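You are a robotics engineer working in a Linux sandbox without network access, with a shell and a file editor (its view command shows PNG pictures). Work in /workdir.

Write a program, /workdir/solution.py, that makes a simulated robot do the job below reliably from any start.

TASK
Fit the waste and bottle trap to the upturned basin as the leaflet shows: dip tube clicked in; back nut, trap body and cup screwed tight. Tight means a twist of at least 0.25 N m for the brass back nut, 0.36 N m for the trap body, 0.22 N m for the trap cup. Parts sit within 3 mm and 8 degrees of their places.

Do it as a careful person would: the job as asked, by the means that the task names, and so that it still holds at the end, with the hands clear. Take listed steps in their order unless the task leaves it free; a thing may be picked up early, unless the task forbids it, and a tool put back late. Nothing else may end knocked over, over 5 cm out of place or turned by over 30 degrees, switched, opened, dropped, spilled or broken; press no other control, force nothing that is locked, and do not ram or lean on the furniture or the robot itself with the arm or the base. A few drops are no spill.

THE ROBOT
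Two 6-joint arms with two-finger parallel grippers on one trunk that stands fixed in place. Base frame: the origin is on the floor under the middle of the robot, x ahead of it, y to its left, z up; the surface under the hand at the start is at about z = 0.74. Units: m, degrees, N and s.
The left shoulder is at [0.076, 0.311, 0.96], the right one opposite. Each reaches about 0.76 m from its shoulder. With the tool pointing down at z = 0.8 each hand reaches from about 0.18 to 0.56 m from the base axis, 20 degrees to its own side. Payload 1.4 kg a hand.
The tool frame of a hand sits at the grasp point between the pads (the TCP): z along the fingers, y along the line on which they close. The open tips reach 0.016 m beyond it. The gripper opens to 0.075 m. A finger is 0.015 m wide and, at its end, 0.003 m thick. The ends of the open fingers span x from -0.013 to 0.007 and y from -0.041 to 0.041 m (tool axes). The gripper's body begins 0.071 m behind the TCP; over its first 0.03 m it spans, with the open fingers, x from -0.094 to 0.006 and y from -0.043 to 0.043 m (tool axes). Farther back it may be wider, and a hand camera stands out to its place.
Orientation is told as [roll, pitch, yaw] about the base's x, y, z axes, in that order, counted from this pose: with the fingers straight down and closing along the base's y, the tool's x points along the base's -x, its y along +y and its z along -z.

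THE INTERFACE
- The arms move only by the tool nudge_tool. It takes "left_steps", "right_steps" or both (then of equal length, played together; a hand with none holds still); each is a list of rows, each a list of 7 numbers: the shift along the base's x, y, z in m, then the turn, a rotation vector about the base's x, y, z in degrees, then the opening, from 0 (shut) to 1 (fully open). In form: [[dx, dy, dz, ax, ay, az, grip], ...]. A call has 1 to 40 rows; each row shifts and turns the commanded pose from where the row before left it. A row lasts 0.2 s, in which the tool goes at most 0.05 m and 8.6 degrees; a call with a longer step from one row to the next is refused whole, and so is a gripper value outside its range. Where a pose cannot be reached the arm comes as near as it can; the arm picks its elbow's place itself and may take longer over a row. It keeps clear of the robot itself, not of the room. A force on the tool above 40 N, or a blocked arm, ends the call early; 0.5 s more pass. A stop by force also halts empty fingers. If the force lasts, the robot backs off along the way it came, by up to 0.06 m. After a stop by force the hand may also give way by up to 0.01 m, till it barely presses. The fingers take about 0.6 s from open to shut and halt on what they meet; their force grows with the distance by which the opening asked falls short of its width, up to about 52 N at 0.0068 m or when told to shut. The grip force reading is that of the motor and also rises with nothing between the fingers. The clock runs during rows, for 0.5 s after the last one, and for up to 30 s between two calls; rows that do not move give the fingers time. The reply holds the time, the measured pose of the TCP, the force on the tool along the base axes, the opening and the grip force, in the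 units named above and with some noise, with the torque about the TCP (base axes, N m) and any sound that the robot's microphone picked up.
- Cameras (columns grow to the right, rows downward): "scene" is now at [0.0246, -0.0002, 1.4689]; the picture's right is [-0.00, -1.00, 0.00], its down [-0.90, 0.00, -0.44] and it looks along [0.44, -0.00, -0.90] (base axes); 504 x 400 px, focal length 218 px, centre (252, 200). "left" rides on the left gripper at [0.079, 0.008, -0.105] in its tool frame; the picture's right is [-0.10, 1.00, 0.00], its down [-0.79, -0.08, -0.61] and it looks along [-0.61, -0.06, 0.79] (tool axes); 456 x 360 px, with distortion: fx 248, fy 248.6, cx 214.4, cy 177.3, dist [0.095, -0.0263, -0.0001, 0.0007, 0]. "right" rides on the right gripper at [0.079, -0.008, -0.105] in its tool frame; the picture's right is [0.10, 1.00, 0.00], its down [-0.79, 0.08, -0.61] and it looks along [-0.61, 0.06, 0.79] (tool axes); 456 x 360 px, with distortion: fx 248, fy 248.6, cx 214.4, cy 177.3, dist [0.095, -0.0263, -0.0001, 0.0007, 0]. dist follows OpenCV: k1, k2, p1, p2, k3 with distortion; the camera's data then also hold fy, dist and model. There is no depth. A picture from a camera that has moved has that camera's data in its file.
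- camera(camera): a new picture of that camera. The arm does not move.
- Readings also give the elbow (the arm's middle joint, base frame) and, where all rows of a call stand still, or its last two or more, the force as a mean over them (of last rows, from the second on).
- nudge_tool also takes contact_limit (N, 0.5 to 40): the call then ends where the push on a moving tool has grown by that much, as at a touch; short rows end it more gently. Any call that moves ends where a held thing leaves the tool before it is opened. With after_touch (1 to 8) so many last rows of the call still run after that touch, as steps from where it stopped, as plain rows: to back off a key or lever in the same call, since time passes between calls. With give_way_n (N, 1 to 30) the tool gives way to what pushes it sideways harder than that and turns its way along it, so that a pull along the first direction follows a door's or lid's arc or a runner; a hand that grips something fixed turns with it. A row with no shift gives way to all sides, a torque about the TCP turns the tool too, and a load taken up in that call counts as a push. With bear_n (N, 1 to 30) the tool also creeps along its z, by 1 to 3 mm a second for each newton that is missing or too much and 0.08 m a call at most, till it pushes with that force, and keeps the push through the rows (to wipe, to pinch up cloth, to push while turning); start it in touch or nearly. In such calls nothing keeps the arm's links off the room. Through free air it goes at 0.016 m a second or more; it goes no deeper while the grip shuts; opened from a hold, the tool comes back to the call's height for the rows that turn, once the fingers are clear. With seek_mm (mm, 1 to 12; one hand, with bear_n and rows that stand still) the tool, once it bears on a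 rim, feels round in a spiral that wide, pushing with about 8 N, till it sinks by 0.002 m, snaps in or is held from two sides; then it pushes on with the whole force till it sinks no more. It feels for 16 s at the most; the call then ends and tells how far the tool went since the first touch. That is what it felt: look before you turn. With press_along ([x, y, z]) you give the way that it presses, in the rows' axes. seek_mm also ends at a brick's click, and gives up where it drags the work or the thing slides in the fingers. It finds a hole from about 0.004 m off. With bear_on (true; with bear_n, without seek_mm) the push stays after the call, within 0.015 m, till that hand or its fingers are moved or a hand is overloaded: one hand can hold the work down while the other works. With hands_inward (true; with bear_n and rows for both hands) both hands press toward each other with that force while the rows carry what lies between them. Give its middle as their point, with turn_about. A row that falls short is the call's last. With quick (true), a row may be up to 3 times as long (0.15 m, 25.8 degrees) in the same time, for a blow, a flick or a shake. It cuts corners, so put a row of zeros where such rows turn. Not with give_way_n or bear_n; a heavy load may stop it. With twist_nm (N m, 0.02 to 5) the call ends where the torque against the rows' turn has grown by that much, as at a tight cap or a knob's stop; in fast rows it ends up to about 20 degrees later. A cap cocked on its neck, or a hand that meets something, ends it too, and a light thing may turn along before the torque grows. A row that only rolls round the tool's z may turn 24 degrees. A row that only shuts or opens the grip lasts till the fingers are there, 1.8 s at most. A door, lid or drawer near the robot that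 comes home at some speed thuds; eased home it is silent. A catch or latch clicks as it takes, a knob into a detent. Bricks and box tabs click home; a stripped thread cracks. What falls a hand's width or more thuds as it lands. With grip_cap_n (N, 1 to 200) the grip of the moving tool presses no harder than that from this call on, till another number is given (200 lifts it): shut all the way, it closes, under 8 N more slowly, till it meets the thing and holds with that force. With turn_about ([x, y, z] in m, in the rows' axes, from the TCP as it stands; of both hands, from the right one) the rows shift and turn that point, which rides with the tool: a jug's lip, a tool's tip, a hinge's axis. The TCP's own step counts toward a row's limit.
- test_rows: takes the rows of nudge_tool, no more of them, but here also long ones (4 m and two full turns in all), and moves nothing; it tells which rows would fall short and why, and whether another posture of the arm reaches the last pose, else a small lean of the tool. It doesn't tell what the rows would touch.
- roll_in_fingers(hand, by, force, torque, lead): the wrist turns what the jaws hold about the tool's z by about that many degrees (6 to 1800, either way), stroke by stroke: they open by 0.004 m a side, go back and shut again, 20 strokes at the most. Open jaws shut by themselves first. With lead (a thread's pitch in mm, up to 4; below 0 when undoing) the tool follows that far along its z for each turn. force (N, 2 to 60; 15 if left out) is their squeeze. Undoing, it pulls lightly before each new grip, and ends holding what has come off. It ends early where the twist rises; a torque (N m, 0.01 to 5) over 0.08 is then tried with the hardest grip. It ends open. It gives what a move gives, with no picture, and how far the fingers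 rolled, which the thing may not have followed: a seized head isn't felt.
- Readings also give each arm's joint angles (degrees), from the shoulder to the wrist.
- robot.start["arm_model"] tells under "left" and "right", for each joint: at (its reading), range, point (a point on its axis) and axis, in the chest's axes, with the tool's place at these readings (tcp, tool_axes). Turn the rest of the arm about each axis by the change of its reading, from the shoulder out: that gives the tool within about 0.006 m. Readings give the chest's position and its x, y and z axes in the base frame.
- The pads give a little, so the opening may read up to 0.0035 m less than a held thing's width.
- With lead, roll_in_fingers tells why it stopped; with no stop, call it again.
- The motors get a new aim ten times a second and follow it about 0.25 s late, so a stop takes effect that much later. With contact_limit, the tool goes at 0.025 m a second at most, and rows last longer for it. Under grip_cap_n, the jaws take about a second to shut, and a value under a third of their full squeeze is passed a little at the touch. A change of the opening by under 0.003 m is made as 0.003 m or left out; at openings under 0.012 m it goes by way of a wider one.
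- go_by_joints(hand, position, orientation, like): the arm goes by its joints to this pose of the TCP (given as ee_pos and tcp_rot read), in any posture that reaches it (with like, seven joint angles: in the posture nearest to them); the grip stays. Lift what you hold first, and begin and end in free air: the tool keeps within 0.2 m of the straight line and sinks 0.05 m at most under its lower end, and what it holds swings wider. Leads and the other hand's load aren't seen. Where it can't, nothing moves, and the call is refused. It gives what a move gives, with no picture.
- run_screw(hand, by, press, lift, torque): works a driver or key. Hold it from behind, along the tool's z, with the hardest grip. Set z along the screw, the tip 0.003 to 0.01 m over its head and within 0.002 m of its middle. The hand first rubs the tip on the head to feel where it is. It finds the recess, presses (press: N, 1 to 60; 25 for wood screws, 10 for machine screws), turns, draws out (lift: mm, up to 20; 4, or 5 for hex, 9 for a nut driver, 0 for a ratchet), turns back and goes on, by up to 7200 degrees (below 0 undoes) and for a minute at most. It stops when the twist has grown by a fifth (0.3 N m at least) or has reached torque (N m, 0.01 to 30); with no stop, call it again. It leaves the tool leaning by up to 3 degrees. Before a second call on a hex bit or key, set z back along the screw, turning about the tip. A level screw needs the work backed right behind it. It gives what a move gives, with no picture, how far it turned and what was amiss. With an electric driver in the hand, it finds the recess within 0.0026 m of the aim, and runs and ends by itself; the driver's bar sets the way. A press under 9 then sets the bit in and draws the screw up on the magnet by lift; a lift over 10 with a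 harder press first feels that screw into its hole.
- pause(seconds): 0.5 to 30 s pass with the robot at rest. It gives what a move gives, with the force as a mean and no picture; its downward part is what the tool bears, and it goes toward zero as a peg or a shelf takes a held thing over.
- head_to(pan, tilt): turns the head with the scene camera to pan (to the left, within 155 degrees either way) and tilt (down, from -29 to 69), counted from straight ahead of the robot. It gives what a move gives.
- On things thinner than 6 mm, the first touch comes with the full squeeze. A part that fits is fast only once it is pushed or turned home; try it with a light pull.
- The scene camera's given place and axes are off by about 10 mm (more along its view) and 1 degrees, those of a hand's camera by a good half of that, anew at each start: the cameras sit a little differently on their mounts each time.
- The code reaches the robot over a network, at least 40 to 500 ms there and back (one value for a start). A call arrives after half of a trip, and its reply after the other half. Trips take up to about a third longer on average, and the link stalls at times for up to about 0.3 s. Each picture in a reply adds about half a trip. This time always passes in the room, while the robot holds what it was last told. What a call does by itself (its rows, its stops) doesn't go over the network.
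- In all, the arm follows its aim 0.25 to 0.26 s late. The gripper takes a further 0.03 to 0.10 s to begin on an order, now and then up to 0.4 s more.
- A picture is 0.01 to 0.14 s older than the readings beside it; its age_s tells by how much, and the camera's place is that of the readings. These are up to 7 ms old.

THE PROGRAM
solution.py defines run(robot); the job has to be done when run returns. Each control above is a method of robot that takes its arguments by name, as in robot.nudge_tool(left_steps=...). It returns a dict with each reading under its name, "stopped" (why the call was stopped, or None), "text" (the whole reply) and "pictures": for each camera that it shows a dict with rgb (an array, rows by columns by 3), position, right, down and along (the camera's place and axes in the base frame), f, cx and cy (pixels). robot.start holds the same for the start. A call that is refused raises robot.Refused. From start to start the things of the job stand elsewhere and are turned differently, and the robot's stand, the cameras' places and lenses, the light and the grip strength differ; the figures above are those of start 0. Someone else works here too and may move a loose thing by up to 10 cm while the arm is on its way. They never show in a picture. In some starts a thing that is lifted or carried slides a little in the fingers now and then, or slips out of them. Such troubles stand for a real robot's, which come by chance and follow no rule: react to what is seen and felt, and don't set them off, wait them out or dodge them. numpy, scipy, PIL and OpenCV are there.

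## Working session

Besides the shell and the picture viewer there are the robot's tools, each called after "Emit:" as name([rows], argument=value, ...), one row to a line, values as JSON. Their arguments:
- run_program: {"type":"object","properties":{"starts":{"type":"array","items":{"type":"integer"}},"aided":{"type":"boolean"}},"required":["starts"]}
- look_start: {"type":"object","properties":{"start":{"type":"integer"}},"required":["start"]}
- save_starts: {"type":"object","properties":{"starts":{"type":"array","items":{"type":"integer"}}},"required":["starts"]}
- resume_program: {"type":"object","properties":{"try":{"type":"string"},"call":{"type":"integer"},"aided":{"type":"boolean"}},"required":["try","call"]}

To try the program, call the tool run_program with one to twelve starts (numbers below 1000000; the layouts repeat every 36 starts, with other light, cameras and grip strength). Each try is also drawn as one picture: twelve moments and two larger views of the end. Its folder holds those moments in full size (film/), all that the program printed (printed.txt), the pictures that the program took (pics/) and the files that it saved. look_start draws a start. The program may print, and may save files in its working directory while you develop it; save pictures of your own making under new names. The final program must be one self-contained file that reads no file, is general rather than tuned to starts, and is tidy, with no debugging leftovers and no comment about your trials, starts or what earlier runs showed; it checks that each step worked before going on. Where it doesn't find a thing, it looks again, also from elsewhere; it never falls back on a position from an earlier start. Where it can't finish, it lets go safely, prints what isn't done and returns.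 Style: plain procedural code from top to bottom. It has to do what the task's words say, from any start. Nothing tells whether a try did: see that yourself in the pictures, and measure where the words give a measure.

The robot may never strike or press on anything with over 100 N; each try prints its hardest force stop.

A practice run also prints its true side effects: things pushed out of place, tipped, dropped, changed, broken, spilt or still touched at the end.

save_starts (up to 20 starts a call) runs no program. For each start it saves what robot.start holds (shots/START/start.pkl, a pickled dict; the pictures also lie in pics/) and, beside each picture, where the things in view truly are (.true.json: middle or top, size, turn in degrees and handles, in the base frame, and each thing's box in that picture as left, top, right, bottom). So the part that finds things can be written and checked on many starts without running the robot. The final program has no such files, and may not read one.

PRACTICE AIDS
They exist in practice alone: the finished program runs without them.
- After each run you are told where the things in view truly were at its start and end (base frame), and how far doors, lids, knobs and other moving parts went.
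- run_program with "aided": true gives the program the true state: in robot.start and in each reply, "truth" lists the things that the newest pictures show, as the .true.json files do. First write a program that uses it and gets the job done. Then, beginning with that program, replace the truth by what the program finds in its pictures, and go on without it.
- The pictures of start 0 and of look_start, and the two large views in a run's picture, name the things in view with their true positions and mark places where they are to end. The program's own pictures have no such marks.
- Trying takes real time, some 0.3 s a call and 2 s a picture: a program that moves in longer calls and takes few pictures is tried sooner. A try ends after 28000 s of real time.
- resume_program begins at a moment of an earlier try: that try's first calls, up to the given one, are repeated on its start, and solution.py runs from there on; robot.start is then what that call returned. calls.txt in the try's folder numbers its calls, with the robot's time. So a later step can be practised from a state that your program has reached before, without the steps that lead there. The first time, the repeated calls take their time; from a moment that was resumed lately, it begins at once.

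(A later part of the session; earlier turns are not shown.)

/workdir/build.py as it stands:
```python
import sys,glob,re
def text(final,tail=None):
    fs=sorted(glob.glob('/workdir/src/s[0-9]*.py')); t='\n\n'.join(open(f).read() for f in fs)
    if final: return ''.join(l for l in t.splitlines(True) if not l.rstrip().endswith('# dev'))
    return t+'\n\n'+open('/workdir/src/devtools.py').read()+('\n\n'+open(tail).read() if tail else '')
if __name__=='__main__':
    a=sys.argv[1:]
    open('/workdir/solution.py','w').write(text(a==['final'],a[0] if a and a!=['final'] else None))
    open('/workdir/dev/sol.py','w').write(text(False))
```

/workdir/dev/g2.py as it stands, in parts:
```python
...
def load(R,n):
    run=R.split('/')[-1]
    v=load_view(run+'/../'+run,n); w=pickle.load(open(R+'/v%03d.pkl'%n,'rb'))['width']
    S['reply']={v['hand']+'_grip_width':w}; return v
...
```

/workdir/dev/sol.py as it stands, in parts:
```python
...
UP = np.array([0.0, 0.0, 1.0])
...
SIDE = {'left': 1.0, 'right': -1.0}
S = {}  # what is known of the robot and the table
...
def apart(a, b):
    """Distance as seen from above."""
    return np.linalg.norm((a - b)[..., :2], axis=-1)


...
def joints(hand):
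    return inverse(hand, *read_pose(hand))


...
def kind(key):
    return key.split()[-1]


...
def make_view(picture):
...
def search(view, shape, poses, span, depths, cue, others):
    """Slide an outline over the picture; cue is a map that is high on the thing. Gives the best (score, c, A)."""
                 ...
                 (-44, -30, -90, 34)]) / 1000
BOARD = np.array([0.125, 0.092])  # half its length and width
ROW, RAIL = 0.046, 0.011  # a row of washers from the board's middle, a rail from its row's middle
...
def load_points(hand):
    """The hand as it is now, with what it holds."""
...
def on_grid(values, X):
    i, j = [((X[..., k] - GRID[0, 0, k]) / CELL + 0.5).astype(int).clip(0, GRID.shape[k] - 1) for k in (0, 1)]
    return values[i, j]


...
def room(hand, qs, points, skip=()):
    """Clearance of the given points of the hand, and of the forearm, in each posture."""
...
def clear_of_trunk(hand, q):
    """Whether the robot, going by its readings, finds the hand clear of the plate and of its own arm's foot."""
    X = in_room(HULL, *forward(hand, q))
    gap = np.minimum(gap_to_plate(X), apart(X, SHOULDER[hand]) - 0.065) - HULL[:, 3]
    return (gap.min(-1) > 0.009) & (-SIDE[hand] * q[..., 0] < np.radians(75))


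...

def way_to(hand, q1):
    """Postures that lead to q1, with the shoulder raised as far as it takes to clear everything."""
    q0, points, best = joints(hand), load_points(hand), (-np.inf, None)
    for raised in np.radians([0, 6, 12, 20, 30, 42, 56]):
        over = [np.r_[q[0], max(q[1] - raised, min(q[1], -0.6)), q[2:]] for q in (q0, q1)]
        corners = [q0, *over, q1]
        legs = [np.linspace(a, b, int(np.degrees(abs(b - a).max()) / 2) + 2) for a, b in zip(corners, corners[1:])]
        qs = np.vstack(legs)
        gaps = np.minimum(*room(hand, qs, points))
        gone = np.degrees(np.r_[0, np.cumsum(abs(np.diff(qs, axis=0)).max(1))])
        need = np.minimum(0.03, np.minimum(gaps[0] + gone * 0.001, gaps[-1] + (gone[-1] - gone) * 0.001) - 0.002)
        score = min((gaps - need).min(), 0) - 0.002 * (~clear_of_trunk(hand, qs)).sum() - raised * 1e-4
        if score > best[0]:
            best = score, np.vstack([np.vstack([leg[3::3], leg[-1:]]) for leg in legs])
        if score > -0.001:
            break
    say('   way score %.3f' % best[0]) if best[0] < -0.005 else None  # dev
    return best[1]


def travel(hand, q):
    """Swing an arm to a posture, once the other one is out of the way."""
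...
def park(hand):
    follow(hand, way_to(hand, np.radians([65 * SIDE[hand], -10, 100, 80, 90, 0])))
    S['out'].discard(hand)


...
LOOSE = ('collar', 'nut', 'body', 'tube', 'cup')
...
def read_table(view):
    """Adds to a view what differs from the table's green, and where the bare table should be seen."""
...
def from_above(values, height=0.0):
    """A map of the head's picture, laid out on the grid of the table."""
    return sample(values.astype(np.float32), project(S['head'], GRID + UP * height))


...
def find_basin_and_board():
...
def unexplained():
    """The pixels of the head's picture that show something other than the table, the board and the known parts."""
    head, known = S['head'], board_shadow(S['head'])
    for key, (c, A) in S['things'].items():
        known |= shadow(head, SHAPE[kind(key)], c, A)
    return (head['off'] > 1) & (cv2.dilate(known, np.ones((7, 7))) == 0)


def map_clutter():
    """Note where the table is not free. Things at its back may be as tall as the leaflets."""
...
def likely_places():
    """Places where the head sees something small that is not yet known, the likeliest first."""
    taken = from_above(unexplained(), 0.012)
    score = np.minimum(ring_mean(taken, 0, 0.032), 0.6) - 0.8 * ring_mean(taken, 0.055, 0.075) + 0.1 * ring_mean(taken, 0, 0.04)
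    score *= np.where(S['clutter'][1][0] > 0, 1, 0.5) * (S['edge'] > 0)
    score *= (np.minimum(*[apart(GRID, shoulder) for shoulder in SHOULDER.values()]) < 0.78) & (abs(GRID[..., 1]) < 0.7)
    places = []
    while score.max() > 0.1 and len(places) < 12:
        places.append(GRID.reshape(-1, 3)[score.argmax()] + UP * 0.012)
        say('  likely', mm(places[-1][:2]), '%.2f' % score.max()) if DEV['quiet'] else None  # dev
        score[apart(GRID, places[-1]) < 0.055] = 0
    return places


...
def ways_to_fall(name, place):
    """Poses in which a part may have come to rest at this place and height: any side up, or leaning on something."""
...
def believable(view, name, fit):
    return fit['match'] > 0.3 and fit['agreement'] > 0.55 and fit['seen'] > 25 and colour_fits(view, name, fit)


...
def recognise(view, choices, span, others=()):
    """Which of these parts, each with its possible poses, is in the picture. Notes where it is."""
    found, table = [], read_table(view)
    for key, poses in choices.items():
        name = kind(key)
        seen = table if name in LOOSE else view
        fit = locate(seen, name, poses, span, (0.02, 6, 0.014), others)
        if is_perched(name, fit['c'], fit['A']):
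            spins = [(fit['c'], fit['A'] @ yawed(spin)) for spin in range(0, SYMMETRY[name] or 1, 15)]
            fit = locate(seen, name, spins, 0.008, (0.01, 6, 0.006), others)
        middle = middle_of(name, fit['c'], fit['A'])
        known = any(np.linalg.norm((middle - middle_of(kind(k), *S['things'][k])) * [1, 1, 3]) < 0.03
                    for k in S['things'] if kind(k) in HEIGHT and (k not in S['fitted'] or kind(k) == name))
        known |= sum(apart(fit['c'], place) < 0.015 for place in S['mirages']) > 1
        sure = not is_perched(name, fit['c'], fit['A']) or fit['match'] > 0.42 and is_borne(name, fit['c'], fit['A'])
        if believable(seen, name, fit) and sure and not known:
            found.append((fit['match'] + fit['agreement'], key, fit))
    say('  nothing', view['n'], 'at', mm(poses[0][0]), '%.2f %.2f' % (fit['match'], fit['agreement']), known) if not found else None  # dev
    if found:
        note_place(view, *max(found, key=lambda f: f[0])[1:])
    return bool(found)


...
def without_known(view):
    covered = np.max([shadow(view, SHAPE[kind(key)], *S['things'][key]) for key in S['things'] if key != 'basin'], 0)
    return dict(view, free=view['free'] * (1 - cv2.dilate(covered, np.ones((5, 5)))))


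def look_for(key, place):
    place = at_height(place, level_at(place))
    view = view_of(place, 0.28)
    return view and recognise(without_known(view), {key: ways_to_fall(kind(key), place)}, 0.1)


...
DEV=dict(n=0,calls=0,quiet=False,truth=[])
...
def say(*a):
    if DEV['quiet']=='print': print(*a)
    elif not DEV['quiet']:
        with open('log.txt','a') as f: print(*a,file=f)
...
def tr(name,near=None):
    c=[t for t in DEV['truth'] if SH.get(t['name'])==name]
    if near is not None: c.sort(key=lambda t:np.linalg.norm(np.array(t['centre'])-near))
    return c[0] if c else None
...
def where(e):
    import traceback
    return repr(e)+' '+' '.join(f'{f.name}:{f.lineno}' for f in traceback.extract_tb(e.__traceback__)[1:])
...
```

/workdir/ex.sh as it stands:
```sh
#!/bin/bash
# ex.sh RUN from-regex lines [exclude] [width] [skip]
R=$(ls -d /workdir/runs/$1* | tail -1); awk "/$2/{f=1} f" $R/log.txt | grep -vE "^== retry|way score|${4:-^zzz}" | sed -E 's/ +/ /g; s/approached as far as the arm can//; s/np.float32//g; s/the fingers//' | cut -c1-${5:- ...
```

View /workdir/dev/z.png

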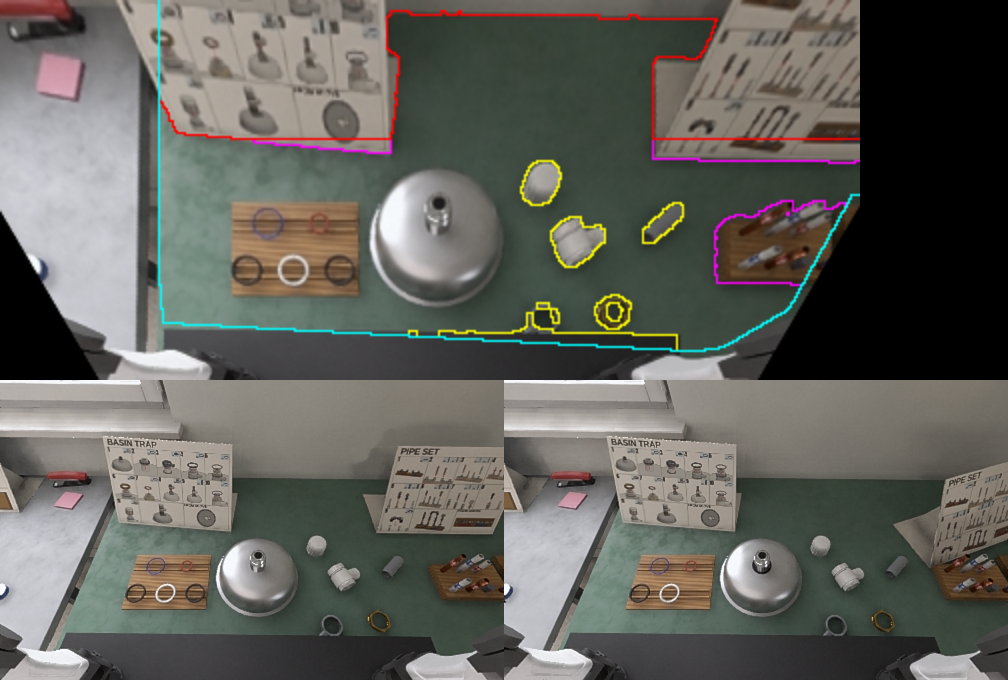

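```bash
cd /workdir; python3 - <<'E'
from PIL import Image
import glob
fs=sorted(glob.glob('runs/081_start10/film/*'))[1:4]
ims=[Image.open(f) for f in fs]; print(ims[0].size)
w,h=ims[0].size
o=Image.new('RGB',(3*250,230))
for i,m in enumerate(ims): o.paste(m.crop((w-250,80,w,310)),(i*250,0))
o.save('dev/z.png')
E
sed -n '28,34p;76,84p' runs/081_start10/calls.txt | tr '\n' ';'
```

```text
(640, 400)
28 89.7 s nudge_tool;29 90.1 s camera;30 94.8 s nudge_tool;31 100.3 s nudge_tool;32 100.7 s camera;33 107.2 s nudge_tool;34 115.8 s nudge_tool;76 271.4 s nudge_tool;77 271.8 s camera;78 273.8 s nudge_tool;79 276.7 s nudge_tool;80 285.2 s nudge_tool;81 285.6 s camera;82 298.5 s nudge_tool;83 298.9 s camera;84 304.4 s nudge_tool;
```

View /workdir/dev/z.png

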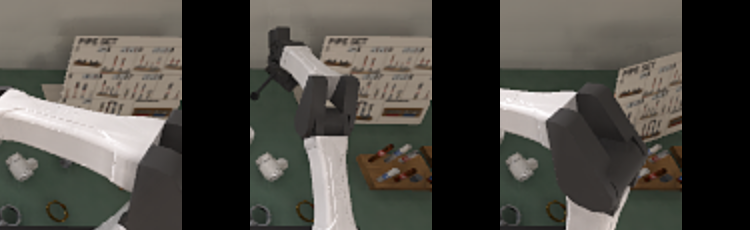

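```bash
cd /workdir; cp -r src src_bak13; python3 - <<'E'
import sys; sys.path.insert(0,'dev'); from ed import *
cut('s3_room.py','way_to','''def way_to(hand, q1):
    """Postures that lead to q1, with the arm raised or drawn in as far as it takes, and by how much room falls short."""
    q0, points, best = joints(hand), load_points(hand), (-np.inf, None)
    for drawn in (0, 0.4, 0.8):
        for raised in np.radians([0, 6, 12, 20, 30, 42, 56]):
            over = [q + drawn * (FOLDED - q) * [0, 1, 1, 1, 0, 0] for q in (q0, q1)]
            corners = [q0, *[np.r_[q[0], max(q[1] - raised, min(q[1], -0.6)), q[2:]] for q in over], q1]
            legs = [np.linspace(a, b, int(np.degrees(abs(b - a).max()) / 2) + 2) for a, b in zip(corners, corners[1:])]
            qs = np.vstack(legs)
            gaps = np.minimum(*room(hand, qs, points))
            gone = np.degrees(np.r_[0, np.cumsum(abs(np.diff(qs, axis=0)).max(1))])
            need = np.minimum(0.03, np.minimum(gaps[0] + gone * 0.001, gaps[-1] + (gone[-1] - gone) * 0.001) - 0.002)
            short = (gaps - need).clip(None, 0)
            score = short.min() + 0.1 * short.sum() - 0.002 * (~clear_of_trunk(hand, qs)).sum() - raised * 1e-4 - drawn * 2e-4
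            if score > best[0]:
                best = score, np.vstack([np.vstack([leg[3::3], leg[-1:]]) for leg in legs])
            if score > -0.001:
                return best[1]
    say('   way score %.3f' % best[0]) if best[0] < -0.005 else None  # dev
    return best[1]
''')
sub('s3_room.py','''    """Postures that lead to q1, with the arm raised or drawn in as far as it takes, and by how much room falls short."""''','''    """Postures that lead to q1, with the arm raised or drawn in as far as it takes to clear everything."""''')
sub('s3_room.py',"np.radians([65 * SIDE[hand], -10, 100, 80, 90, 0])","FOLDED + np.radians([65 * SIDE[hand], 0, 0, 0, 0, 0])")
sub('s3_room.py',"BOARD = np.array([0.125","FOLDED = np.radians([0, -10, 100, 80, 90, 0])\nBOARD = np.array([0.125")
sub('s4_find.py',"    taken = from_above(unexplained(), 0.012)\n","    taken = from_above(unexplained(), 0.012) * (S['edge'] > 0)\n")
sub('s4_find.py',"np.where(S['clutter'][1][0] > 0, 1, 0.5) * (S['edge'] > 0)","np.where(S['clutter'][1][0] > 0.02, 1, 0.5) * (S['edge'] > 0)")
sub('s4_find.py',"        if believable(seen, name, fit) and sure and not known:","        if believable(seen, name, fit) and sure and not known and on_grid(S['edge'], middle + [0.01, 0, 0]) > 0:")
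sub('s6_handle.py',"    return view and recognise(without_known(view), {key: ways_to_fall(kind(key), place)}, 0.1)","""    ways = ways_to_fall if any(apart(place, lost) < 0.25 for lost in S['trail'][key]) else ways_to_rest
    return view and recognise(without_known(view), {key: ways(kind(key), place)}, 0.1)""")
E
python3 build.py; cat > dev/f3.py <<'E'
import sys,pickle,glob,numpy as np,os
from sol import *
seen=set()
for R in sorted(glob.glob('/workdir/runs/0[6-9]*_start*'))[::-1]:
    run=os.path.basename(R); st=run.split('start')[1]
    if st in seen or not os.path.exists(R+'/v001.pkl'): continue
    d=pickle.load(open(R+'/v001.pkl','rb'))
    if d['hand']!='scene' or d['state']['fitted'] or not d['truth']: continue
    seen.add(st)
    S.clear(); v=dict(make_view(d['pic']),n=1); DEV['truth']=d['truth']; DEV['quiet']=True
    S['things']={}; S['board']=(UP*.5,np.eye(3)); S['head']=read_table(v); find_basin_and_board(); map_clutter()
    pl=likely_places(); out=[]
    for k in LOOSE:
        t=tr(k)
        if t is None: out.append(k+'?'); continue
        dd=[apart(p,np.array(t['centre'])) for p in pl]; out.append('%d'%np.argmin(dd) if min(dd)<.04 else k+'-')
    print(st,*out,end=' | ')
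E
cd dev; python3 f3.py
```

```text
20 4 2 0 3 1 | 19 2 0 5 1 6 | 17 3 1 6 2 5 | 16 4 3 1 2 0 | 15 4 2 1 3 0 | 14 2 3 0 4 1 | 11 2 4 3 1 0 | 10 3 4 0 2 1 | 9 3 4 1 2 0 | 8 3 2 4 1 0 | 13 3 1 5 2 0 | 12 4 3 1 2 0 | 6 4 2 3 1 0 | 4 3 1 4 2 0 | 2 4 1 2 3 0 | 0 4 3 1 2 0 | 5 4 0 2 1 3 | 3 2 4 0 3 1 | 7 2 1 4 3 0 | 28 3 1 0 2 6 | 1 3 1 4 2 0 | 35 4 2 1 3 0 | 
```

```bash
cd /workdir; ./ex.sh 081_start19 '== first rubber' 44 'zzz' 100 | cut -c1-100 | awk 'NR<12 || NR>30'; grep -n 'seated first\|TROUBLE\|plan first\|find again' runs/081_start19/log.txt | cut -c1-120 | head -14
```

```text
== first rubber call 31 t80 09:53 cpu 12
 plan first rubber left cost 2/1 tilt 25 hd -67
 seen 15 first rubber 0.85 1.00 raw z 750.7 lean 0.7 [354.8 280.6 753.5] {off -3 1 -0 y-90/-69}
 seen 16 first rubber 0.84 1.00 raw z 753.2 lean 0.3 [355.1 280.7 753.7] {off -3 1 -0 y-90/-69}
 held 17 0.86 [0.1 0.0 -1.1] tip 0.1 w 45.6 
 held 18 0.75 [-0.0 0.0 0.1] tip 0.1 w 45.6 
 waste 18 left 0.69 0.60 [-0.6 1.0 -0.4] z 871.8 raw 873.4 b -0.29
 truly {-2 -4 882 t2 y-24}
 held 19 0.71 [0.2 0.0 -0.3] tip 0.2 w 45.6 
 waste 19 left 0.79 0.40 [2.0 2.4 2.6] z 874.4 raw 874.4 b -0.29
 truly {2 -1 884 t1 y-25}
 seated first rubber 28 False 0.13 [2.7 -2.6 -1.2] lean 0.8 {0 0 836 t11 y-53} None
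 waste 29 left 1.00 1.00 [-0.7 -0.3 -0.3] z 871.9 raw 872.3 b -0.25
 seated first rubber 29 False 0.16 [1.9 -3.3 -0.3] lean 1.2 {0 0 836 t11 y-53} None
 waste 30 left 0.92 0.92 [-0.4 -1.1 0.1] z 872.1 raw 872.5 b -0.25
 seated first rubber 30 False 0.12 [3.4 -3.4 -1.0] lean 0.6 {0 0 836 t11 y-53} None
 find again first rubber [530.5 86.4 809.6] [529.2 88.4 852.1] [355.1 280.7 753.7]
 seen 31 first rubber 0.61 1.00 raw z 834.1 lean 9.9 [527.3 87.8 834.1] {off -2 -2 1 y-53/0}
 plan first rubber left cost 2/0 tilt 20 hd 5
 seen 32 first rubber 0.59 1.00 raw z 833.9 lean 10.1 [527.8 90.3 833.9] {off -2 -0 1 y-53/-19}
 seen 33 first rubber 0.72 1.00 raw z 835.9 lean 9.8 [528.5 90.2 835.9] {off -1 -0 3 y-53/-19}
 truly {0 0 836 t11 y-53}
 held 34 0.51 [-0.7 0.1 -0.5] tip 0.2 w 58.0 
 waste 34 left 0.98 0.98 [1.0 3.1 -0.6] z 871.5 raw 871.5 b -0.25
 held 35 0.53 [-2.5 -0.4 7.8] tip 13.4 w 58.0 
19: plan first rubber left cost 2/1 tilt 25 hd -67
33: TROUBLE the first rubber does not go down
43: seated first rubber 25 False 0.10 [3.1 3.5 -5.2] lean 1.5 {0 0 836 t11 y-53} None
45: seated first rubber 26 False 0.21 [2.0 -5.5 -2.9] lean 1.1 {0 0 836 t11 y-53} None
47: seated first rubber 27 False 0.16 [3.5 -2.5 -2.2] lean 1.0 {0 0 836 t11 y-53} None
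49: seated first rubber 28 False 0.13 [2.7 -2.6 -1.2] lean 0.8 {0 0 836 t11 y-53} None
51: seated first rubber 29 False 0.16 [1.9 -3.3 -0.3] lean 1.2 {0 0 836 t11 y-53} None
53: seated first rubber 30 False 0.12 [3.4 -3.4 -1.0] lean 0.6 {0 0 836 t11 y-53} None
54: find again first rubber [530.5 86.4 809.6] [529.2 88.4 852.1] [355.1 280.7 753.7]
56: plan first rubber left cost 2/0 tilt 20 hd 5
73: seated first rubber 40 False 0.14 [5.7 -0.7 -3.6] lean 2.2 {1 0 850 t20 y-52} None
75: seated first rubber 41 False 0.20 [0.9 -5.2 -2.3] lean 0.8 {1 0 850 t20 y-52} None
77: seated first rubber 42 False 0.18 [5.0 -1.8 -3.0] lean 1.2 {1 0 850 t20 y-52} None
79: seated first rubber 43 False 0.08 [4.6 1.1 -3.5] lean 0.8 {1 0 850 t20 y-52} None
```

```bash
cd /workdir; sed -n '30,42p;62,72p' runs/081_start19/log.txt | sed -E 's/ +/ /g' | cut -c1-100; echo; sed -n '80,135p' runs/081_start19/log.txt | grep -E 'plan|TROUBLE|held|truly|seated|lowered' | sed -E 's/ +/ /g; s/first rubber//' | cut -c1-80 | grep -v 'False' | head -30; grep -n 'STEP =\|^SEAT\|^TOP\|^SQUEEZED\|^FORCE\|^TIPS\|^ACROSS\|^HEADING' -A1 src/*.py | cut -d: -f2- | cut -c1-190
```

```text
 waste 20 left 0.62 0.31 [-0.1 -0.6 -0.1] z 874.3 raw 874.3 b -0.29
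 lowered, held up 2.6 w 45.6
 lowered, held up 3.8 w 45.6
 TROUBLE the first rubber does not go down
== retry first rubber call 54 t149 09:53 cpu 13
 held 21 0.75 [-0.1 -0.1 0.1] tip 0.1 w 45.6 
 held 22 0.72 [0.1 0.0 -0.1] tip 0.1 w 45.6 
 waste 22 left 0.83 0.83 [-1.3 1.1 -2.4] z 872.0 raw 873.2 b -0.29
 truly {2 -1 883 t2 y-24}
 held 23 0.67 [0.1 0.0 -0.0] tip 0.1 w 45.6 
 waste 23 left 0.62 0.31 [1.7 -0.8 2.5] z 874.4 raw 874.4 b -0.29
 held 24 0.54 [0.5 -0.9 -0.0] tip 6.0 w 58.0 
 waste 25 left 0.77 0.77 [-2.3 -1.5 -2.5] z 871.9 raw 871.7 b -0.30
 held 35 0.53 [-2.5 -0.4 7.8] tip 13.4 w 58.0 
 truly {2 3 861 t12 y-39}
 held 36 0.38 [-1.2 0.5 -0.4] tip 6.6 w 58.0 
 waste 36 left 0.88 0.44 [0.8 -2.4 2.6] z 874.2 raw 874.2 b -0.25
 held 37 0.44 [-3.3 -0.7 -2.2] tip 3.1 w 58.0 
 truly {-3 0 864 t6 y-37}
 held 38 0.69 [7.2 0.6 -6.3] tip 3.0 w 58.0 
 waste 38 left 0.39 0.00 [-0.7 -2.0 -1.2] z 873.0 raw 873.0 b -0.25
 held 39 0.00 [0.0 0.0 0.0] tip 0.0 w 58.0 unseen
 !! c130 left hand out of reach, approached as far as the arm can: row 1 (row 1: the arm can't take 
 waste 40 left 0.71 0.71 [-1.4 2.9 -1.0] z 872.0 raw 871.0 b -0.25

 plan  left cost 6/0 tilt 22 hd -15
 truly {1 0 850 t19 y-52}
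 held 49 0.52 [-4.6 0.5 9.8] tip 15.4 w 58.0 
 held 50 0.60 [0.8 -0.0 0.5] tip 2.0 w 58.0 unseen
 plan  left cost 4/2 tilt 20 hd 25
 truly {1 0 849 t13 y-32}
 held 60 0.61 [1.7 0.1 1.2] tip 0.4 w 58.0 
 held 61 0.56 [0.1 -0.0 -0.4] tip 3.2 w 58.0 
 seated  62 True 0.68 [-2.2 -2.7 1.0] lean 1.8 {0 0 813 t0 y-60} 
 plan collar left cost 6/0 tilt 40 hd -5
 held 65 0.54 [-3.1 0.1 -2.7] tip 0.4 w 57.3 
 held 66 0.57 [0.0 -0.1 -0.8] tip 0.5 w 57.3 
 truly {9 8 882 t0 y35}
 held 67 0.65 [0.6 0.0 -0.6] tip 0.0 w 57.3 
 held 68 0.67 [0.6 -0.4 -0.5] tip 2.4 w 57.3 
 seated collar 69 True 0.72 [-1.2 -0.3 0.7] lean 0.2 {12 2 826 t0 y4} 
 plan second rubber left cost 1/0 tilt 20 hd 41
 held 72 0.82 [-0.8 0.1 0.1] tip 1.1 w 45.6 
 held 73 0.76 [-0.2 -0.0 0.3] tip 0.3 w 45.6 
3:ACROSS = dict(rubber=0.059, white=0.059, red=0.04, blue=0.06, collar=0.058, nut=0.053, body=0.052, tube=0.032, cup=0.06)
4:SQUEEZED = dict(rubber=0.046, red=0.024, blue=0.0361)  # soft rings are held by pressing them oval
src/s5_grasp.py-5-PAST_RAILS = 0.029  # fingers that reach down beside the rails shut no farther
6:FORCE = dict.fromkeys(ACROSS, 15) | dict(nut=20, body=30, tube=30)
 of the pinch, and of the fingertips with the best choice first
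--
9:TIPS = dict(rubber=(-0.005, -0.002, 0.001), white=(-0.005, -0.002, 0.0005), red=(-0.005, -0.002, 0.0005), blue=(-0.005, -0.0025),
src/s5_grasp.py-10-            collar=(0.005,), nut=(0.003,), body=(0.0607,), tube=(0.058,), cup=(0.018,))
--
12:SEAT = {'first rubber': 0.81, 'collar': 0.816, 'second rubber': 0.836, 'white': 0.8418, 'nut': 0.8445, 'red': 0.8693,
 0.8595, 'tube': 0.876, 'blue': 0.9178, 'cup': 0.921}
14:TOP = dict.fromkeys(SEAT, WASTE_TOP) | dict(tube=0.93, blue=0.956, cup=0.956)
15:STEP = dict.fromkeys(list(SEAT)[:4], 0.856) | dict(tube=0.8875, blue=0.93)  # where the fit gets close
16:HEADING = 20  # degrees from the arm's bearing at which parts are set on the waste
src/s5_grasp.py-17-BLADE_EDGE = np.array([(x, 0, z) for z in np.arange(16, -17, -2)
```

```bash
cd /workdir; sed -n '/^def anchor/,$p' src/s1_arm.py | grep -v '# dev$'
```

```text
def anchor(hand):
    """After a stop the commanded pose is only roughly known: set it to the measured one."""
    reply = S['reply']
    try:
        S['reply'] = S['robot'].go_by_joints(hand=hand, position=reply[hand + '_ee_pos'], orientation=reply[hand + '_tcp_rot'],
                                             like=reply[hand + '_joint angles'])
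    except S['robot'].Refused:
        return
    S['sent'][hand] = read_pose(hand, reply)
    S['adrift'].discard(hand)


def send(hand, aims, rest=3, **options):
    """Play joint aims as rows of the tool, in whole tenths of a mm. False if the arm was stopped or fell short."""
    if hand in S['adrift'] and len(aims):
        anchor(hand)
    rows = []
    for aim in aims:
        (p0, R0), (p, R) = S['sent'][hand], forward(hand, aim)
        shift, rotation = p - p0, np.degrees(turn_of(R @ R0.T))
        n = int(max(np.linalg.norm(shift) / 0.049, np.linalg.norm(rotation) / 8.5)) + 1
        shift, rotation = np.round(shift / n, 4), np.round(rotation / n, 2)
        rows += [[*shift.tolist(), *rotation.tolist(), S['grip'][hand]]] * n
        S['sent'][hand] = p0 + n * shift, turn(np.radians(n * rotation)) @ R0
    rows += [[0, 0, 0, 0, 0, 0, S['grip'][hand]]] * rest
    S['heard'] = ''
    for first in range(0, len(rows), 40):
        reply = S['reply'] = S['robot'].nudge_tool(**{hand + '_steps': rows[first:first + 40]}, **options)
        S['heard'] += reply['text']
        if reply['stopped'] or 'as far as the arm can' in reply['text']:
            S['sent'][hand], S['lead'][hand] = read_pose(hand), np.zeros(6)
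            S['adrift'].add(hand)
            if hand in S['held'] and 'left the tool' in reply['text']:
                check_held(hand)
            return False
    return True


def follow(hand, qs, bias=0.0, **options):
    """Go through joint postures, leading each joint by as much as friction makes it trail."""
    last, lead, aims = joints(hand), S['lead'][hand], []
    for q, extra in zip(qs, bias + 0 * qs):
        step = np.where(abs(q - last) > np.radians(0.04), q - last, 0)
        friction = FRICTION + FRICTION_PER_METRE * apart(arm_points(hand, q)[2], SHOULDER[hand])
        lead = np.where(step != 0, SAG + np.sign(step) * friction, lead)
        last = last + step
        aims.append(q + lead + extra)
    S['lead'][hand] = lead
    return send(hand, aims, **options)


def go(hand, p, R, step=0.01, **options):
    """Go in a straight line."""
    p0, R0 = pose(hand)
    v = turn_of(R @ R0.T)
    n = int(max(np.linalg.norm(p - p0) / step, np.degrees(np.linalg.norm(v)) / 6)) + 1
    u = np.arange(1, n + 1)[:, None] / n
    qs = solve(hand, p0 + u * (p - p0), turn(u * v) @ R0)
    return follow(hand, qs.clip(Q_LOW + 0.03, Q_HIGH - 0.03), **options)


def lift(hand, height):
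    p, R = pose(hand)
    return go(hand, p + UP * height, R)


def helix(p, R, axis, degrees, rises):
    """A pose turned about a vertical axis and raised."""
    Y = yawed(degrees)
    return axis + apply(Y, p - axis) + np.asarray(rises)[..., None] * UP, Y @ R


def stroke(hand, p, R, axis, straight=0.0, bias=0.0, size=1.0):
    """Rise and come down to a pose with a slight turn about a vertical axis, the last stretch straight.

    Every joint then ends a move of its own, so none sticks. Gives by how much the joints missed the pose.
    """
    rises = np.linspace(straight + 0.03 * size, 0, int(straight / 0.005) + 11)
    share = (rises - straight).clip(0) / (0.03 * size)
    for twirl in (15, 7, -7, 0):
        qs = solve(hand, *helix(p, R, axis, share * twirl * size, rises))
        if margin(qs).min() > 2:
            break
    span = qs[0] - solve(hand, p + UP * straight, R)
    way = np.sign(np.where(abs(span) > np.radians(0.3) * size, span, LEAST_MOVE))
    qs += share[:, None] * (way * np.maximum(abs(span), abs(LEAST_MOVE) * max(size, 0.5)) - span)
    p0, R0 = pose(hand)
    up = qs[rises > min(p0[2] - p[2] + 0.004, rises[0] - 0.001)][::3][::-1]
    if apart(p0, p) > 0.012 and p0[2] < p[2] + rises[0]:
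        up = solve(hand, at_height(p0, p[2] + rises[0]), R0)[None]
    follow(hand, np.vstack([up, qs[:1], qs]).clip(Q_LOW + 0.03, Q_HIGH - 0.03), bias)
    return qs[-1] - joints(hand)


def come_to(hand, p, R, axis, straight, bias, tolerance, size=1.0):
    """Stroke down to a pose till the hand is there, ready to go on along that axis. bias: how a like stroke missed.

    Gives how far off the hand has ended.
    """
    needs, blocked = [bias], 0
    for tries in range(8):
        bias = np.mean(needs, 0).clip(-0.025, 0.025)
        needs.append(bias + stroke(hand, p, R, axis, straight, bias, size))
        off = (pose(hand)[0] + pose(hand)[1] @ (R.T @ (axis - p)) - axis) * [1, 1, 0.6]
        blocked = blocked + 1 if off[2] > 0.004 else 0
        if np.linalg.norm(off) < tolerance + 0.00015 * tries or S['reply']['stopped'] or blocked == 3:
            break
    S['line'] = dict(p=p, R=R, axis=axis, bias=np.mean(needs, 0).clip(-0.025, 0.025))
    return np.linalg.norm(off)


def spiral(hand, degrees, depth, force=0.0, **options):
    """Go on clockwise about the axis and down it, leading the joints for a push straight down."""
    line, n = S['line'], int(max(abs(degrees) / 3.2, abs(depth) / 0.003, force / 3)) + 1
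    u = np.arange(1, n + 1) / n
    p, R = helix(line['p'], line['R'], line['axis'], -degrees * u, -depth * u)
    qs = solve(hand, p, R).clip(Q_LOW + 0.02, Q_HIGH - 0.02)
    rise = (forward(hand, qs[:, None] + 1e-5 * np.eye(6))[0] - forward(hand, qs)[0][:, None])[..., 2] / 1e-5
    push = line.get('force', 0) + u * (force - line.get('force', 0))
    done = follow(hand, qs, line['bias'] - push[:, None] * rise / STIFFNESS, **options)
    line.update(zip('pR', (p[-1], R[-1]) if done else pose(hand)), force=force * done)
    S['touched'] += 1
    return done


def held_up_by(hand):
    """How far the hand is above where it was told to be."""
    return pose(hand)[0][2] - S['line']['p'][2]


def set_grip(hand, opening, force=200, rows=4):
    S['grip'][hand] = float(np.clip(opening / OPEN, 0, 1))
    send(hand, [], rest=rows, grip_cap_n=force)
    return width(hand)


def squeeze(hand, opening, force):
    """Close on something soft, and wait till the fingers have come to rest."""
    before = set_grip(hand, opening, force, 6)
    for _ in range(4):
        if before - set_grip(hand, opening, force, 2) < 0.0004:
            break
        before = width(hand)
    return width(hand)
```

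```bash
cd /workdir; for s in 20 15 11; do echo "--- $s"; ./ex.sh 081_start$s '== blue' 200 'waste|stack|viewpoint|nothing' 84 | awk '/== cup/{exit} {print}' | grep -v False | head -$((s==20?46:22)); done
```

```text
--- 20
== blue call 590 t1592 10:05 cpu 46
 plan blue left cost 1/1 tilt 20 hd 76
 seen 105 blue 0.95 1.00 raw z 751.5 lean 1.3 [456.5 396.4 752.6] {off -0 -8 -1 y-87
 seen 106 blue 0.89 1.00 raw z 751.8 lean 1.2 [457.0 396.0 752.5] {off 0 -8 -1 y-87/
 held 107 0.00 [0.0 0.0 0.0] tip 0.0 w 35.2 unseen
 TROUBLE the blue slipped out of 
 find again blue [456.5 397.2 801.0] [457.0 396.0 752.5] [457.0 396.0 752.5]
board [409.4 342.9 740.0] 92 0.05
 seen 109 blue 0.90 1.00 raw z 749.1 lean 1.7 [462.2 399.8 753.2] {off -1 -4 -1 y-93
 plan blue left cost 9/8 tilt 25 hd -14
 seen 110 blue 0.87 1.00 raw z 752.4 lean 1.6 [463.4 398.2 753.2] {off 0 -6 -1 y-93/
 seen 111 blue 0.86 1.00 raw z 752.6 lean 1.5 [463.3 398.3 753.1] {off 0 -6 -1 y-93/
 held 112 0.00 [0.0 0.0 0.0] tip 0.0 w 34.8 unseen
 TROUBLE the blue slipped out of 
 find again blue [465.1 397.0 804.0] [463.3 398.3 753.1] [463.3 398.3 753.1]
board [409.8 343.1 740.0] 92 0.04
 seen 114 blue 0.87 1.00 raw z 749.8 lean 2.8 [467.5 402.6 753.3] {off -1 -6 -1 y-96
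 plan blue left cost 8/6 tilt 30 hd 36
 seen 115 blue 0.95 1.00 raw z 753.6 lean 1.6 [468.7 402.5 753.8] {off 1 -7 -0 y-96/
 seen 116 blue 0.87 1.00 raw z 753.2 lean 1.4 [467.9 404.3 753.6] {off -0 -5 -0 y-96
 bad width 0.0402
 !! c648 stopped in row 5 (left hand): the held thing left the tool
 held 117 0.00 [0.0 0.0 0.0] tip 0.0 w 35.8 unseen
 TROUBLE the blue slipped out of 
 find again blue [469.5 405.2 782.6] [467.9 404.3 753.6] [467.9 404.3 753.6]
board [416.7 343.3 740.0] 87 0.05
 seen 119 blue 0.83 1.00 raw z 748.5 lean 0.5 [473.1 408.7 753.1] {off 0 -5 -1 y-100
 plan blue left cost 1/1 tilt 20 hd 55
 seen 120 blue 0.93 1.00 raw z 752.6 lean 1.0 [474.4 407.8 753.2] {off 1 -6 -1 y-100
 seen 121 blue 0.91 1.00 raw z 752.4 lean 1.1 [474.9 407.0 752.9] {off 2 -7 -1 y-100
 held 122 0.95 [-0.4 0.1 -0.2] tip 0.6 w 33.4 
 held 123 0.94 [-0.1 -0.0 -0.0] tip 0.3 w 33.4 
 truly {-2 -3 969 t1 y174}
 held 124 0.85 [-0.0 0.1 0.0] tip 0.2 w 33.4 
 lowered, held up 3.4 w 33.6
 lowered, held up 2.6 w 58.8
 truly {-1 1 949 t4 y158}
 held 125 0.65 [-1.5 -0.7 -1.2] tip 2.9 w 58.4 
 held 126 0.73 [0.1 0.3 0.0] tip 0.8 w 58.4 
 truly {-2 3 941 t0 y170}
 held 127 0.74 [0.2 0.1 -0.2] tip 0.5 w 58.4 
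 held 128 0.87 [0.1 0.2 -0.3] tip 0.3 w 58.4 
 truly {-2 1 940 t1 y170}
 held 129 0.72 [0.2 -0.1 0.0] tip 0.2 w 58.4 
 held 130 0.81 [0.0 0.1 -0.2] tip 0.1 w 58.4 
 truly {-4 1 941 t1 y170}
--- 15
== blue call 563 t1650 10:06 cpu 44
 plan blue left cost 1/1 tilt 20 hd 78
 seen 103 blue 0.89 1.00 raw z 752.8 lean 0.9 [394.7 440.6 753.4] {off -4 -2 -1 y-77
 seen 104 blue 0.90 1.00 raw z 753.1 lean 0.8 [396.3 439.4 753.3] {off -3 -4 -1 y-77
 held 105 0.87 [-1.9 -0.0 -0.3] tip 0.3 w 35.5 
 held 106 0.79 [-0.1 -0.0 -0.0] tip 0.2 w 35.5 
 truly {-1 -3 966 t1 y167}
 held 107 0.73 [0.0 0.0 0.2] tip 0.2 w 35.5 
 lowered, held up 2.8 w 58.8
 lowered, held up 3.5 w 58.8
 TROUBLE the blue does not go down
 !! c587 stopped in row 5 (left hand): the held thing left the tool
 held 108 0.00 [0.0 0.0 0.0] tip 0.0 w 37.5 unseen
 TROUBLE the blue slipped out of 
 find again blue [413.9 52.0 982.2] [408.9 49.3 964.8] [396.3 439.4 753.3]
 seen 112 blue 0.73 1.00 raw z 932.1 lean 21.9 [411.8 48.6 932.1] {off -6 -1 6 y157/
 plan blue left cost 4/0 tilt 15 hd -2
 seen 113 blue 0.74 1.00 raw z 925.2 lean 23.8 [416.7 48.3 925.2] {off -2 -1 -1 y157
 seen 114 blue 0.76 1.00 raw z 927.7 lean 23.5 [414.7 46.5 927.7] {off -4 -3 2 y157/
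 truly {6 -3 929 t24 y155}
 held 115 0.77 [0.3 -0.0 -0.1] tip 0.6 w 58.5 
 held 116 0.76 [0.1 0.1 -0.3] tip 0.7 w 58.5 
--- 11
== blue call 594 t1643 10:06 cpu 49
 plan blue left cost 1/1 tilt 20 hd 66
 seen 112 blue 0.88 1.00 raw z 751.6 lean 1.4 [348.2 425.2 752.8] {off 2 -8 -1 y-86/
 seen 113 blue 0.92 1.00 raw z 752.4 lean 1.3 [349.6 424.6 753.0] {off 4 -8 -1 y-86/
 held 114 0.00 [0.0 0.0 0.0] tip 0.0 w 35.5 unseen
 TROUBLE the blue slipped out of 
 find again blue [349.1 425.3 803.0] [349.6 424.6 753.0] [349.6 424.6 753.0]
board [301.4 386.3 740.0] 95 0.09
 seen 116 blue 0.87 1.00 raw z 750.8 lean 3.6 [350.4 428.2 753.5] {off 0 -6 -1 y-82/
 plan blue left cost 2/2 tilt 20 hd -104
 seen 117 blue 0.92 1.00 raw z 750.7 lean 1.0 [357.2 427.6 752.3] {off 7 -6 -2 y-82/
 seen 118 blue 0.95 1.00 raw z 751.8 lean 0.9 [356.3 425.6 752.8] {off 6 -8 -1 y-82/
 held 119 0.94 [1.4 -0.2 1.1] tip 0.1 w 34.3 
 held 120 0.79 [-0.3 -0.1 0.1] tip 0.2 w 34.3 
 truly {-1 0 965 t1 y-25}
 held 121 0.72 [-0.2 0.1 -0.2] tip 0.5 w 34.1 
 lowered, held up 2.3 w 34.1
 truly {1 -1 943 t3 y-36}
 held 122 0.68 [-0.2 -0.3 0.1] tip 1.5 w 58.3 
 held 123 0.78 [0.5 0.2 0.3] tip 1.5 w 58.3 
 seated blue 124 True 0.67 [-1.3 -0.1 1.6] lean 1.2 {0 0 920 t0 y-38} 
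```

```bash
cd /workdir; ./ex.sh 081_start20 'held 130' 200 'waste|stack|viewpoint|nothing' 84 | awk '/== cup/{exit} {print}' | grep -v 'held' | cut -c1-80 | head -40; for r in runs/07[3-9]* runs/08*; do awk -v r=$(basename $r) '/== blue/{f=1} /== cup/{f=0} f&&/plan blue/{hd=$NF; t=$(NF-2)} f&&/seen.*blue/{s=1} f&&s&&/ held /{print r, "tilt",t,"hd",hd,$3,$(NF-1),$NF; s=0}' $r/log.txt; done | sed 's/_start/ /' | column -c 160 | head -20
```

```text
 truly {-4 1 941 t1 y170}
 truly {-2 1 940 t1 y170}
 seated blue 135 False 0.56 [4.7 0.6 0.8] lean 1.6 {0 0 926 t12 y158} ((-0.07110
 seated blue 136 False 0.40 [-0.3 -0.3 10.9] lean 1.6 {0 0 926 t12 y158} ((-0.15
 seated blue 137 False 0.54 [3.6 -3.6 -2.7] lean 0.8 {0 0 926 t12 y158} ((-0.001
 seated blue 138 False 0.52 [5.0 0.8 1.0] lean 1.2 {0 0 926 t12 y158} ((-0.05837
 seated blue 139 False 0.30 [1.3 -4.9 8.1] lean 2.1 {0 0 926 t12 y158} ((-0.0476
 seated blue 140 False 0.47 [4.2 -4.1 -2.9] lean 0.7 {0 0 926 t12 y158} ((-0.007
 find again blue [419.6 44.9 917.7] [421.5 45.0 929.1] [474.9 407.0 752.9]
 seen 142 blue 0.83 1.00 raw z 925.5 lean 10.1 [421.5 45.6 925.5] {off 1 -2 1 y1
 plan blue left cost 1/0 tilt 22 hd 5
 seen 143 blue 0.81 1.00 raw z 924.8 lean 10.9 [421.1 45.9 924.8] {off 1 -1 1 y1
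 seen 144 blue 0.82 1.00 raw z 925.0 lean 10.8 [419.9 44.9 925.0] {off -0 -2 1 y
 truly {-1 -1 926 t13 y158}
 truly {4 0 941 t1 y173}
 truly {-4 1 936 t1 y173}
 seated blue 151 True 0.77 [-0.4 -0.2 -0.1] lean 0.4 {-1 0 920 t0 y151} bash: column: command not found
```

```bash
cd /workdir; for r in runs/06[3-9]* runs/07* runs/08*; do awk -v r=$(basename $r) '/== blue/{f=1} /== cup/{f=0} f&&/plan blue/{hd=$NF; t=$(NF-2)} f&&/seen.*blue/{s=($7<760)} f&&s&&/ held [0-9]/{printf "%s t%s hd%s m%s w%s%s; ", substr(r,2,2) substr(r,10), t,hd,$3,($NF=="unseen")?$(NF-1):$NF,($NF=="unseen")?" LOST":""; s=0}' $r/log.txt; done; echo; sed -n '/^def pinch_pose/,/^def lying_grasps/p' src/s5_grasp.py | grep -v '# dev$' | head -90
```

```text
def pinch_pose(name, foot, heading, tilt, tips):
    """Tool poses round an upright part, with the fingertips that far above its foot."""
    R, t = tilted(heading, tilt), np.radians(tilt) + 0 * np.asarray(heading)
    x = 0.0055 * np.sin(t)
    z = (0.0165 * np.cos(t) + 0.0068 * abs(np.sin(t)) - PINCH[name] + tips - x * np.sin(t)) / np.cos(t)
    return foot + UP * PINCH[name] - apply(R, np.stack([x, 0 * x, z], -1)), R


def upright_grasps(name, c, A):
    """Tool poses, the width they close on, their style, their cost, and the part's pose as it goes with them."""
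    headings = np.arange(30, 360, 60) if name == 'nut' else np.arange(0, 360, 10)
    heading, tilt, choice, short = combine(headings, [*range(-40, 51, 5), 53, 56], range(len(TIPS[name])), (0, 0.006))
    p, R = pinch_pose(name, -short[:, None] * yawed(heading)[..., 0], heading, tilt, np.take(TIPS[name], choice.astype(int)))
    turned = A @ yawed(heading * (not SYMMETRY[name]))
    return (c + p @ A.T, A @ R, np.full(len(p), ACROSS[name]), tilt + 1000 * choice, 4 * choice + 1500 * short,
            np.tile(c, (len(p), 1)), turned)


def end_grasps(c, A, end, inward, across, length):
    """Like upright_grasps, for one end of a part on its side: the fingers lean toward the part and roll round it."""
    lean, roll, flip = combine([0, 15, 30, 40, 50, 58], range(-48, 49, 12), (0, 1))
    inward = unit(at_height(inward, 0))
    R = tilted(yaw_of(inward) + 180 * flip, lean * (1 - 2 * flip))
    edge = BLADE_EDGE @ np.swapaxes(R, 1, 2)
    rise = -0.008 - edge[..., 2].min(1)
    reach = np.where(edge[..., 2] + rise[:, None] < 0.014, edge @ inward, -1).max(1)
    rolled = turn(np.radians(roll)[:, None] * inward)
    p = end + apply(rolled, rise[:, None] * UP + (length - reach)[:, None] * inward)
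    return (p, rolled @ R, np.full(len(p), across), lean + 100 * flip + 1e6 * (end @ [1, 2, 0]), (roll / 15) ** 2 + abs(lean - 40) / 20 + flip / 10,
            np.tile(c, (len(p), 1)), np.tile(A, (len(p), 1, 1)))


def part_ends(name, c, A):
    """The ends by which a part on its side can be taken; the first one lets it be stood up."""
    axis, top = A[:, 2], c + A[:, 2] * HEIGHT[name]
    if name == 'body':
        return [(c, A, top, -axis, 0.052, 0.0105), (c, A, c, axis, 0.054, 0.017),
                (c, A, c + A @ [0.058, 0, 0.039] + UP * 0.002, -A[:, 0], 0.035, 0.02)]
    other_way = [(top, A * [-1, 1, -1], c, axis, ACROSS[name], 0.028)] if name == 'tube' else []
    return [(c, A, top, -axis, ACROSS[name], 0.028), *other_way]


def lying_grasps(name, c, A):
```

```bash
cd /workdir; cat > dev/f4.py <<'E'
import glob,re,os
for R in sorted(glob.glob('/workdir/runs/0[6-9]*_start*')+glob.glob('/workdir/runs/1*_start*')):
    if not os.path.exists(R+'/log.txt'): continue
    t=open(R+'/log.txt').read()
    if '== blue' not in t: continue
    t=t.split('== blue')[1].split('== cup')[0]; s=None; out=[]
    for l in t.split('\n'):
        m=re.search(r'plan blue.*tilt (-?\d+) hd (-?\d+)',l)
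        if m: plan=m.groups()
        m=re.search(r'seen \d+ blue.*raw z (\d+).*y(-?\d+)/',l)
        if m and int(m[1])<765: s=int(m[2])
        m=re.search(r' held \d+ (\S+).* w (\S+)( unseen)?',l)
        if m and s is not None: out.append('t%s x%d w%s%s'%(plan[0],(int(plan[1])-s+90)%180-90,m[2],'L' if m[3] else '')); s=None
    if out: print(os.path.basename(R).replace('_start','/'),*out,end=' | ')
E
python3 dev/f4.py
```

```text
060/35 t30 x11 w36.4 | 061/35 t30 x11 w36.7 | 062/35 t30 x11 w36.4 | 063/1 t35 x82 w37.8 t35 x81 w36.6L t40 x81 w36.6L t35 x-85 w39.3L t35 x75 w36.6L t35 x73 w36.3 | 063/28 t25 x-16 w36.4 | 063/7 t35 x-8 w36.4L t35 x1 w36.8 t35 x70 w37.6L t35 x-11 w38.0L t35 x-81 w36.8 t35 x-81 w37.6 t35 x-90 w36.8 | 069/3 t30 x-5 w34.4 | 069/5 t40 x-25 w33.3 | 072/4 t-30 x-9 w33.9 t45 x51 w33.4 | 073/0 t20 x-19 w33.2L t20 x-72 w32.6 | 075/6 t20 x-34 w34.8 | 078/8 t30 x-11 w35.4 | 079/12 t25 x-17 w34.6 | 081/10 t20 x-11 w34.2 | 081/11 t20 x-28 w35.5L t20 x-22 w34.3 | 081/14 t30 x-12 w36.1 | 081/15 t20 x-25 w35.5 | 081/16 t35 x-20 w35.2 | 081/17 t25 x-41 w36.4 | 081/19 t35 x-28 w35.3 | 081/20 t20 x-17 w35.2L t25 x79 w34.8L t30 x-48 w35.8L t20 x-25 w33.4 | 
```

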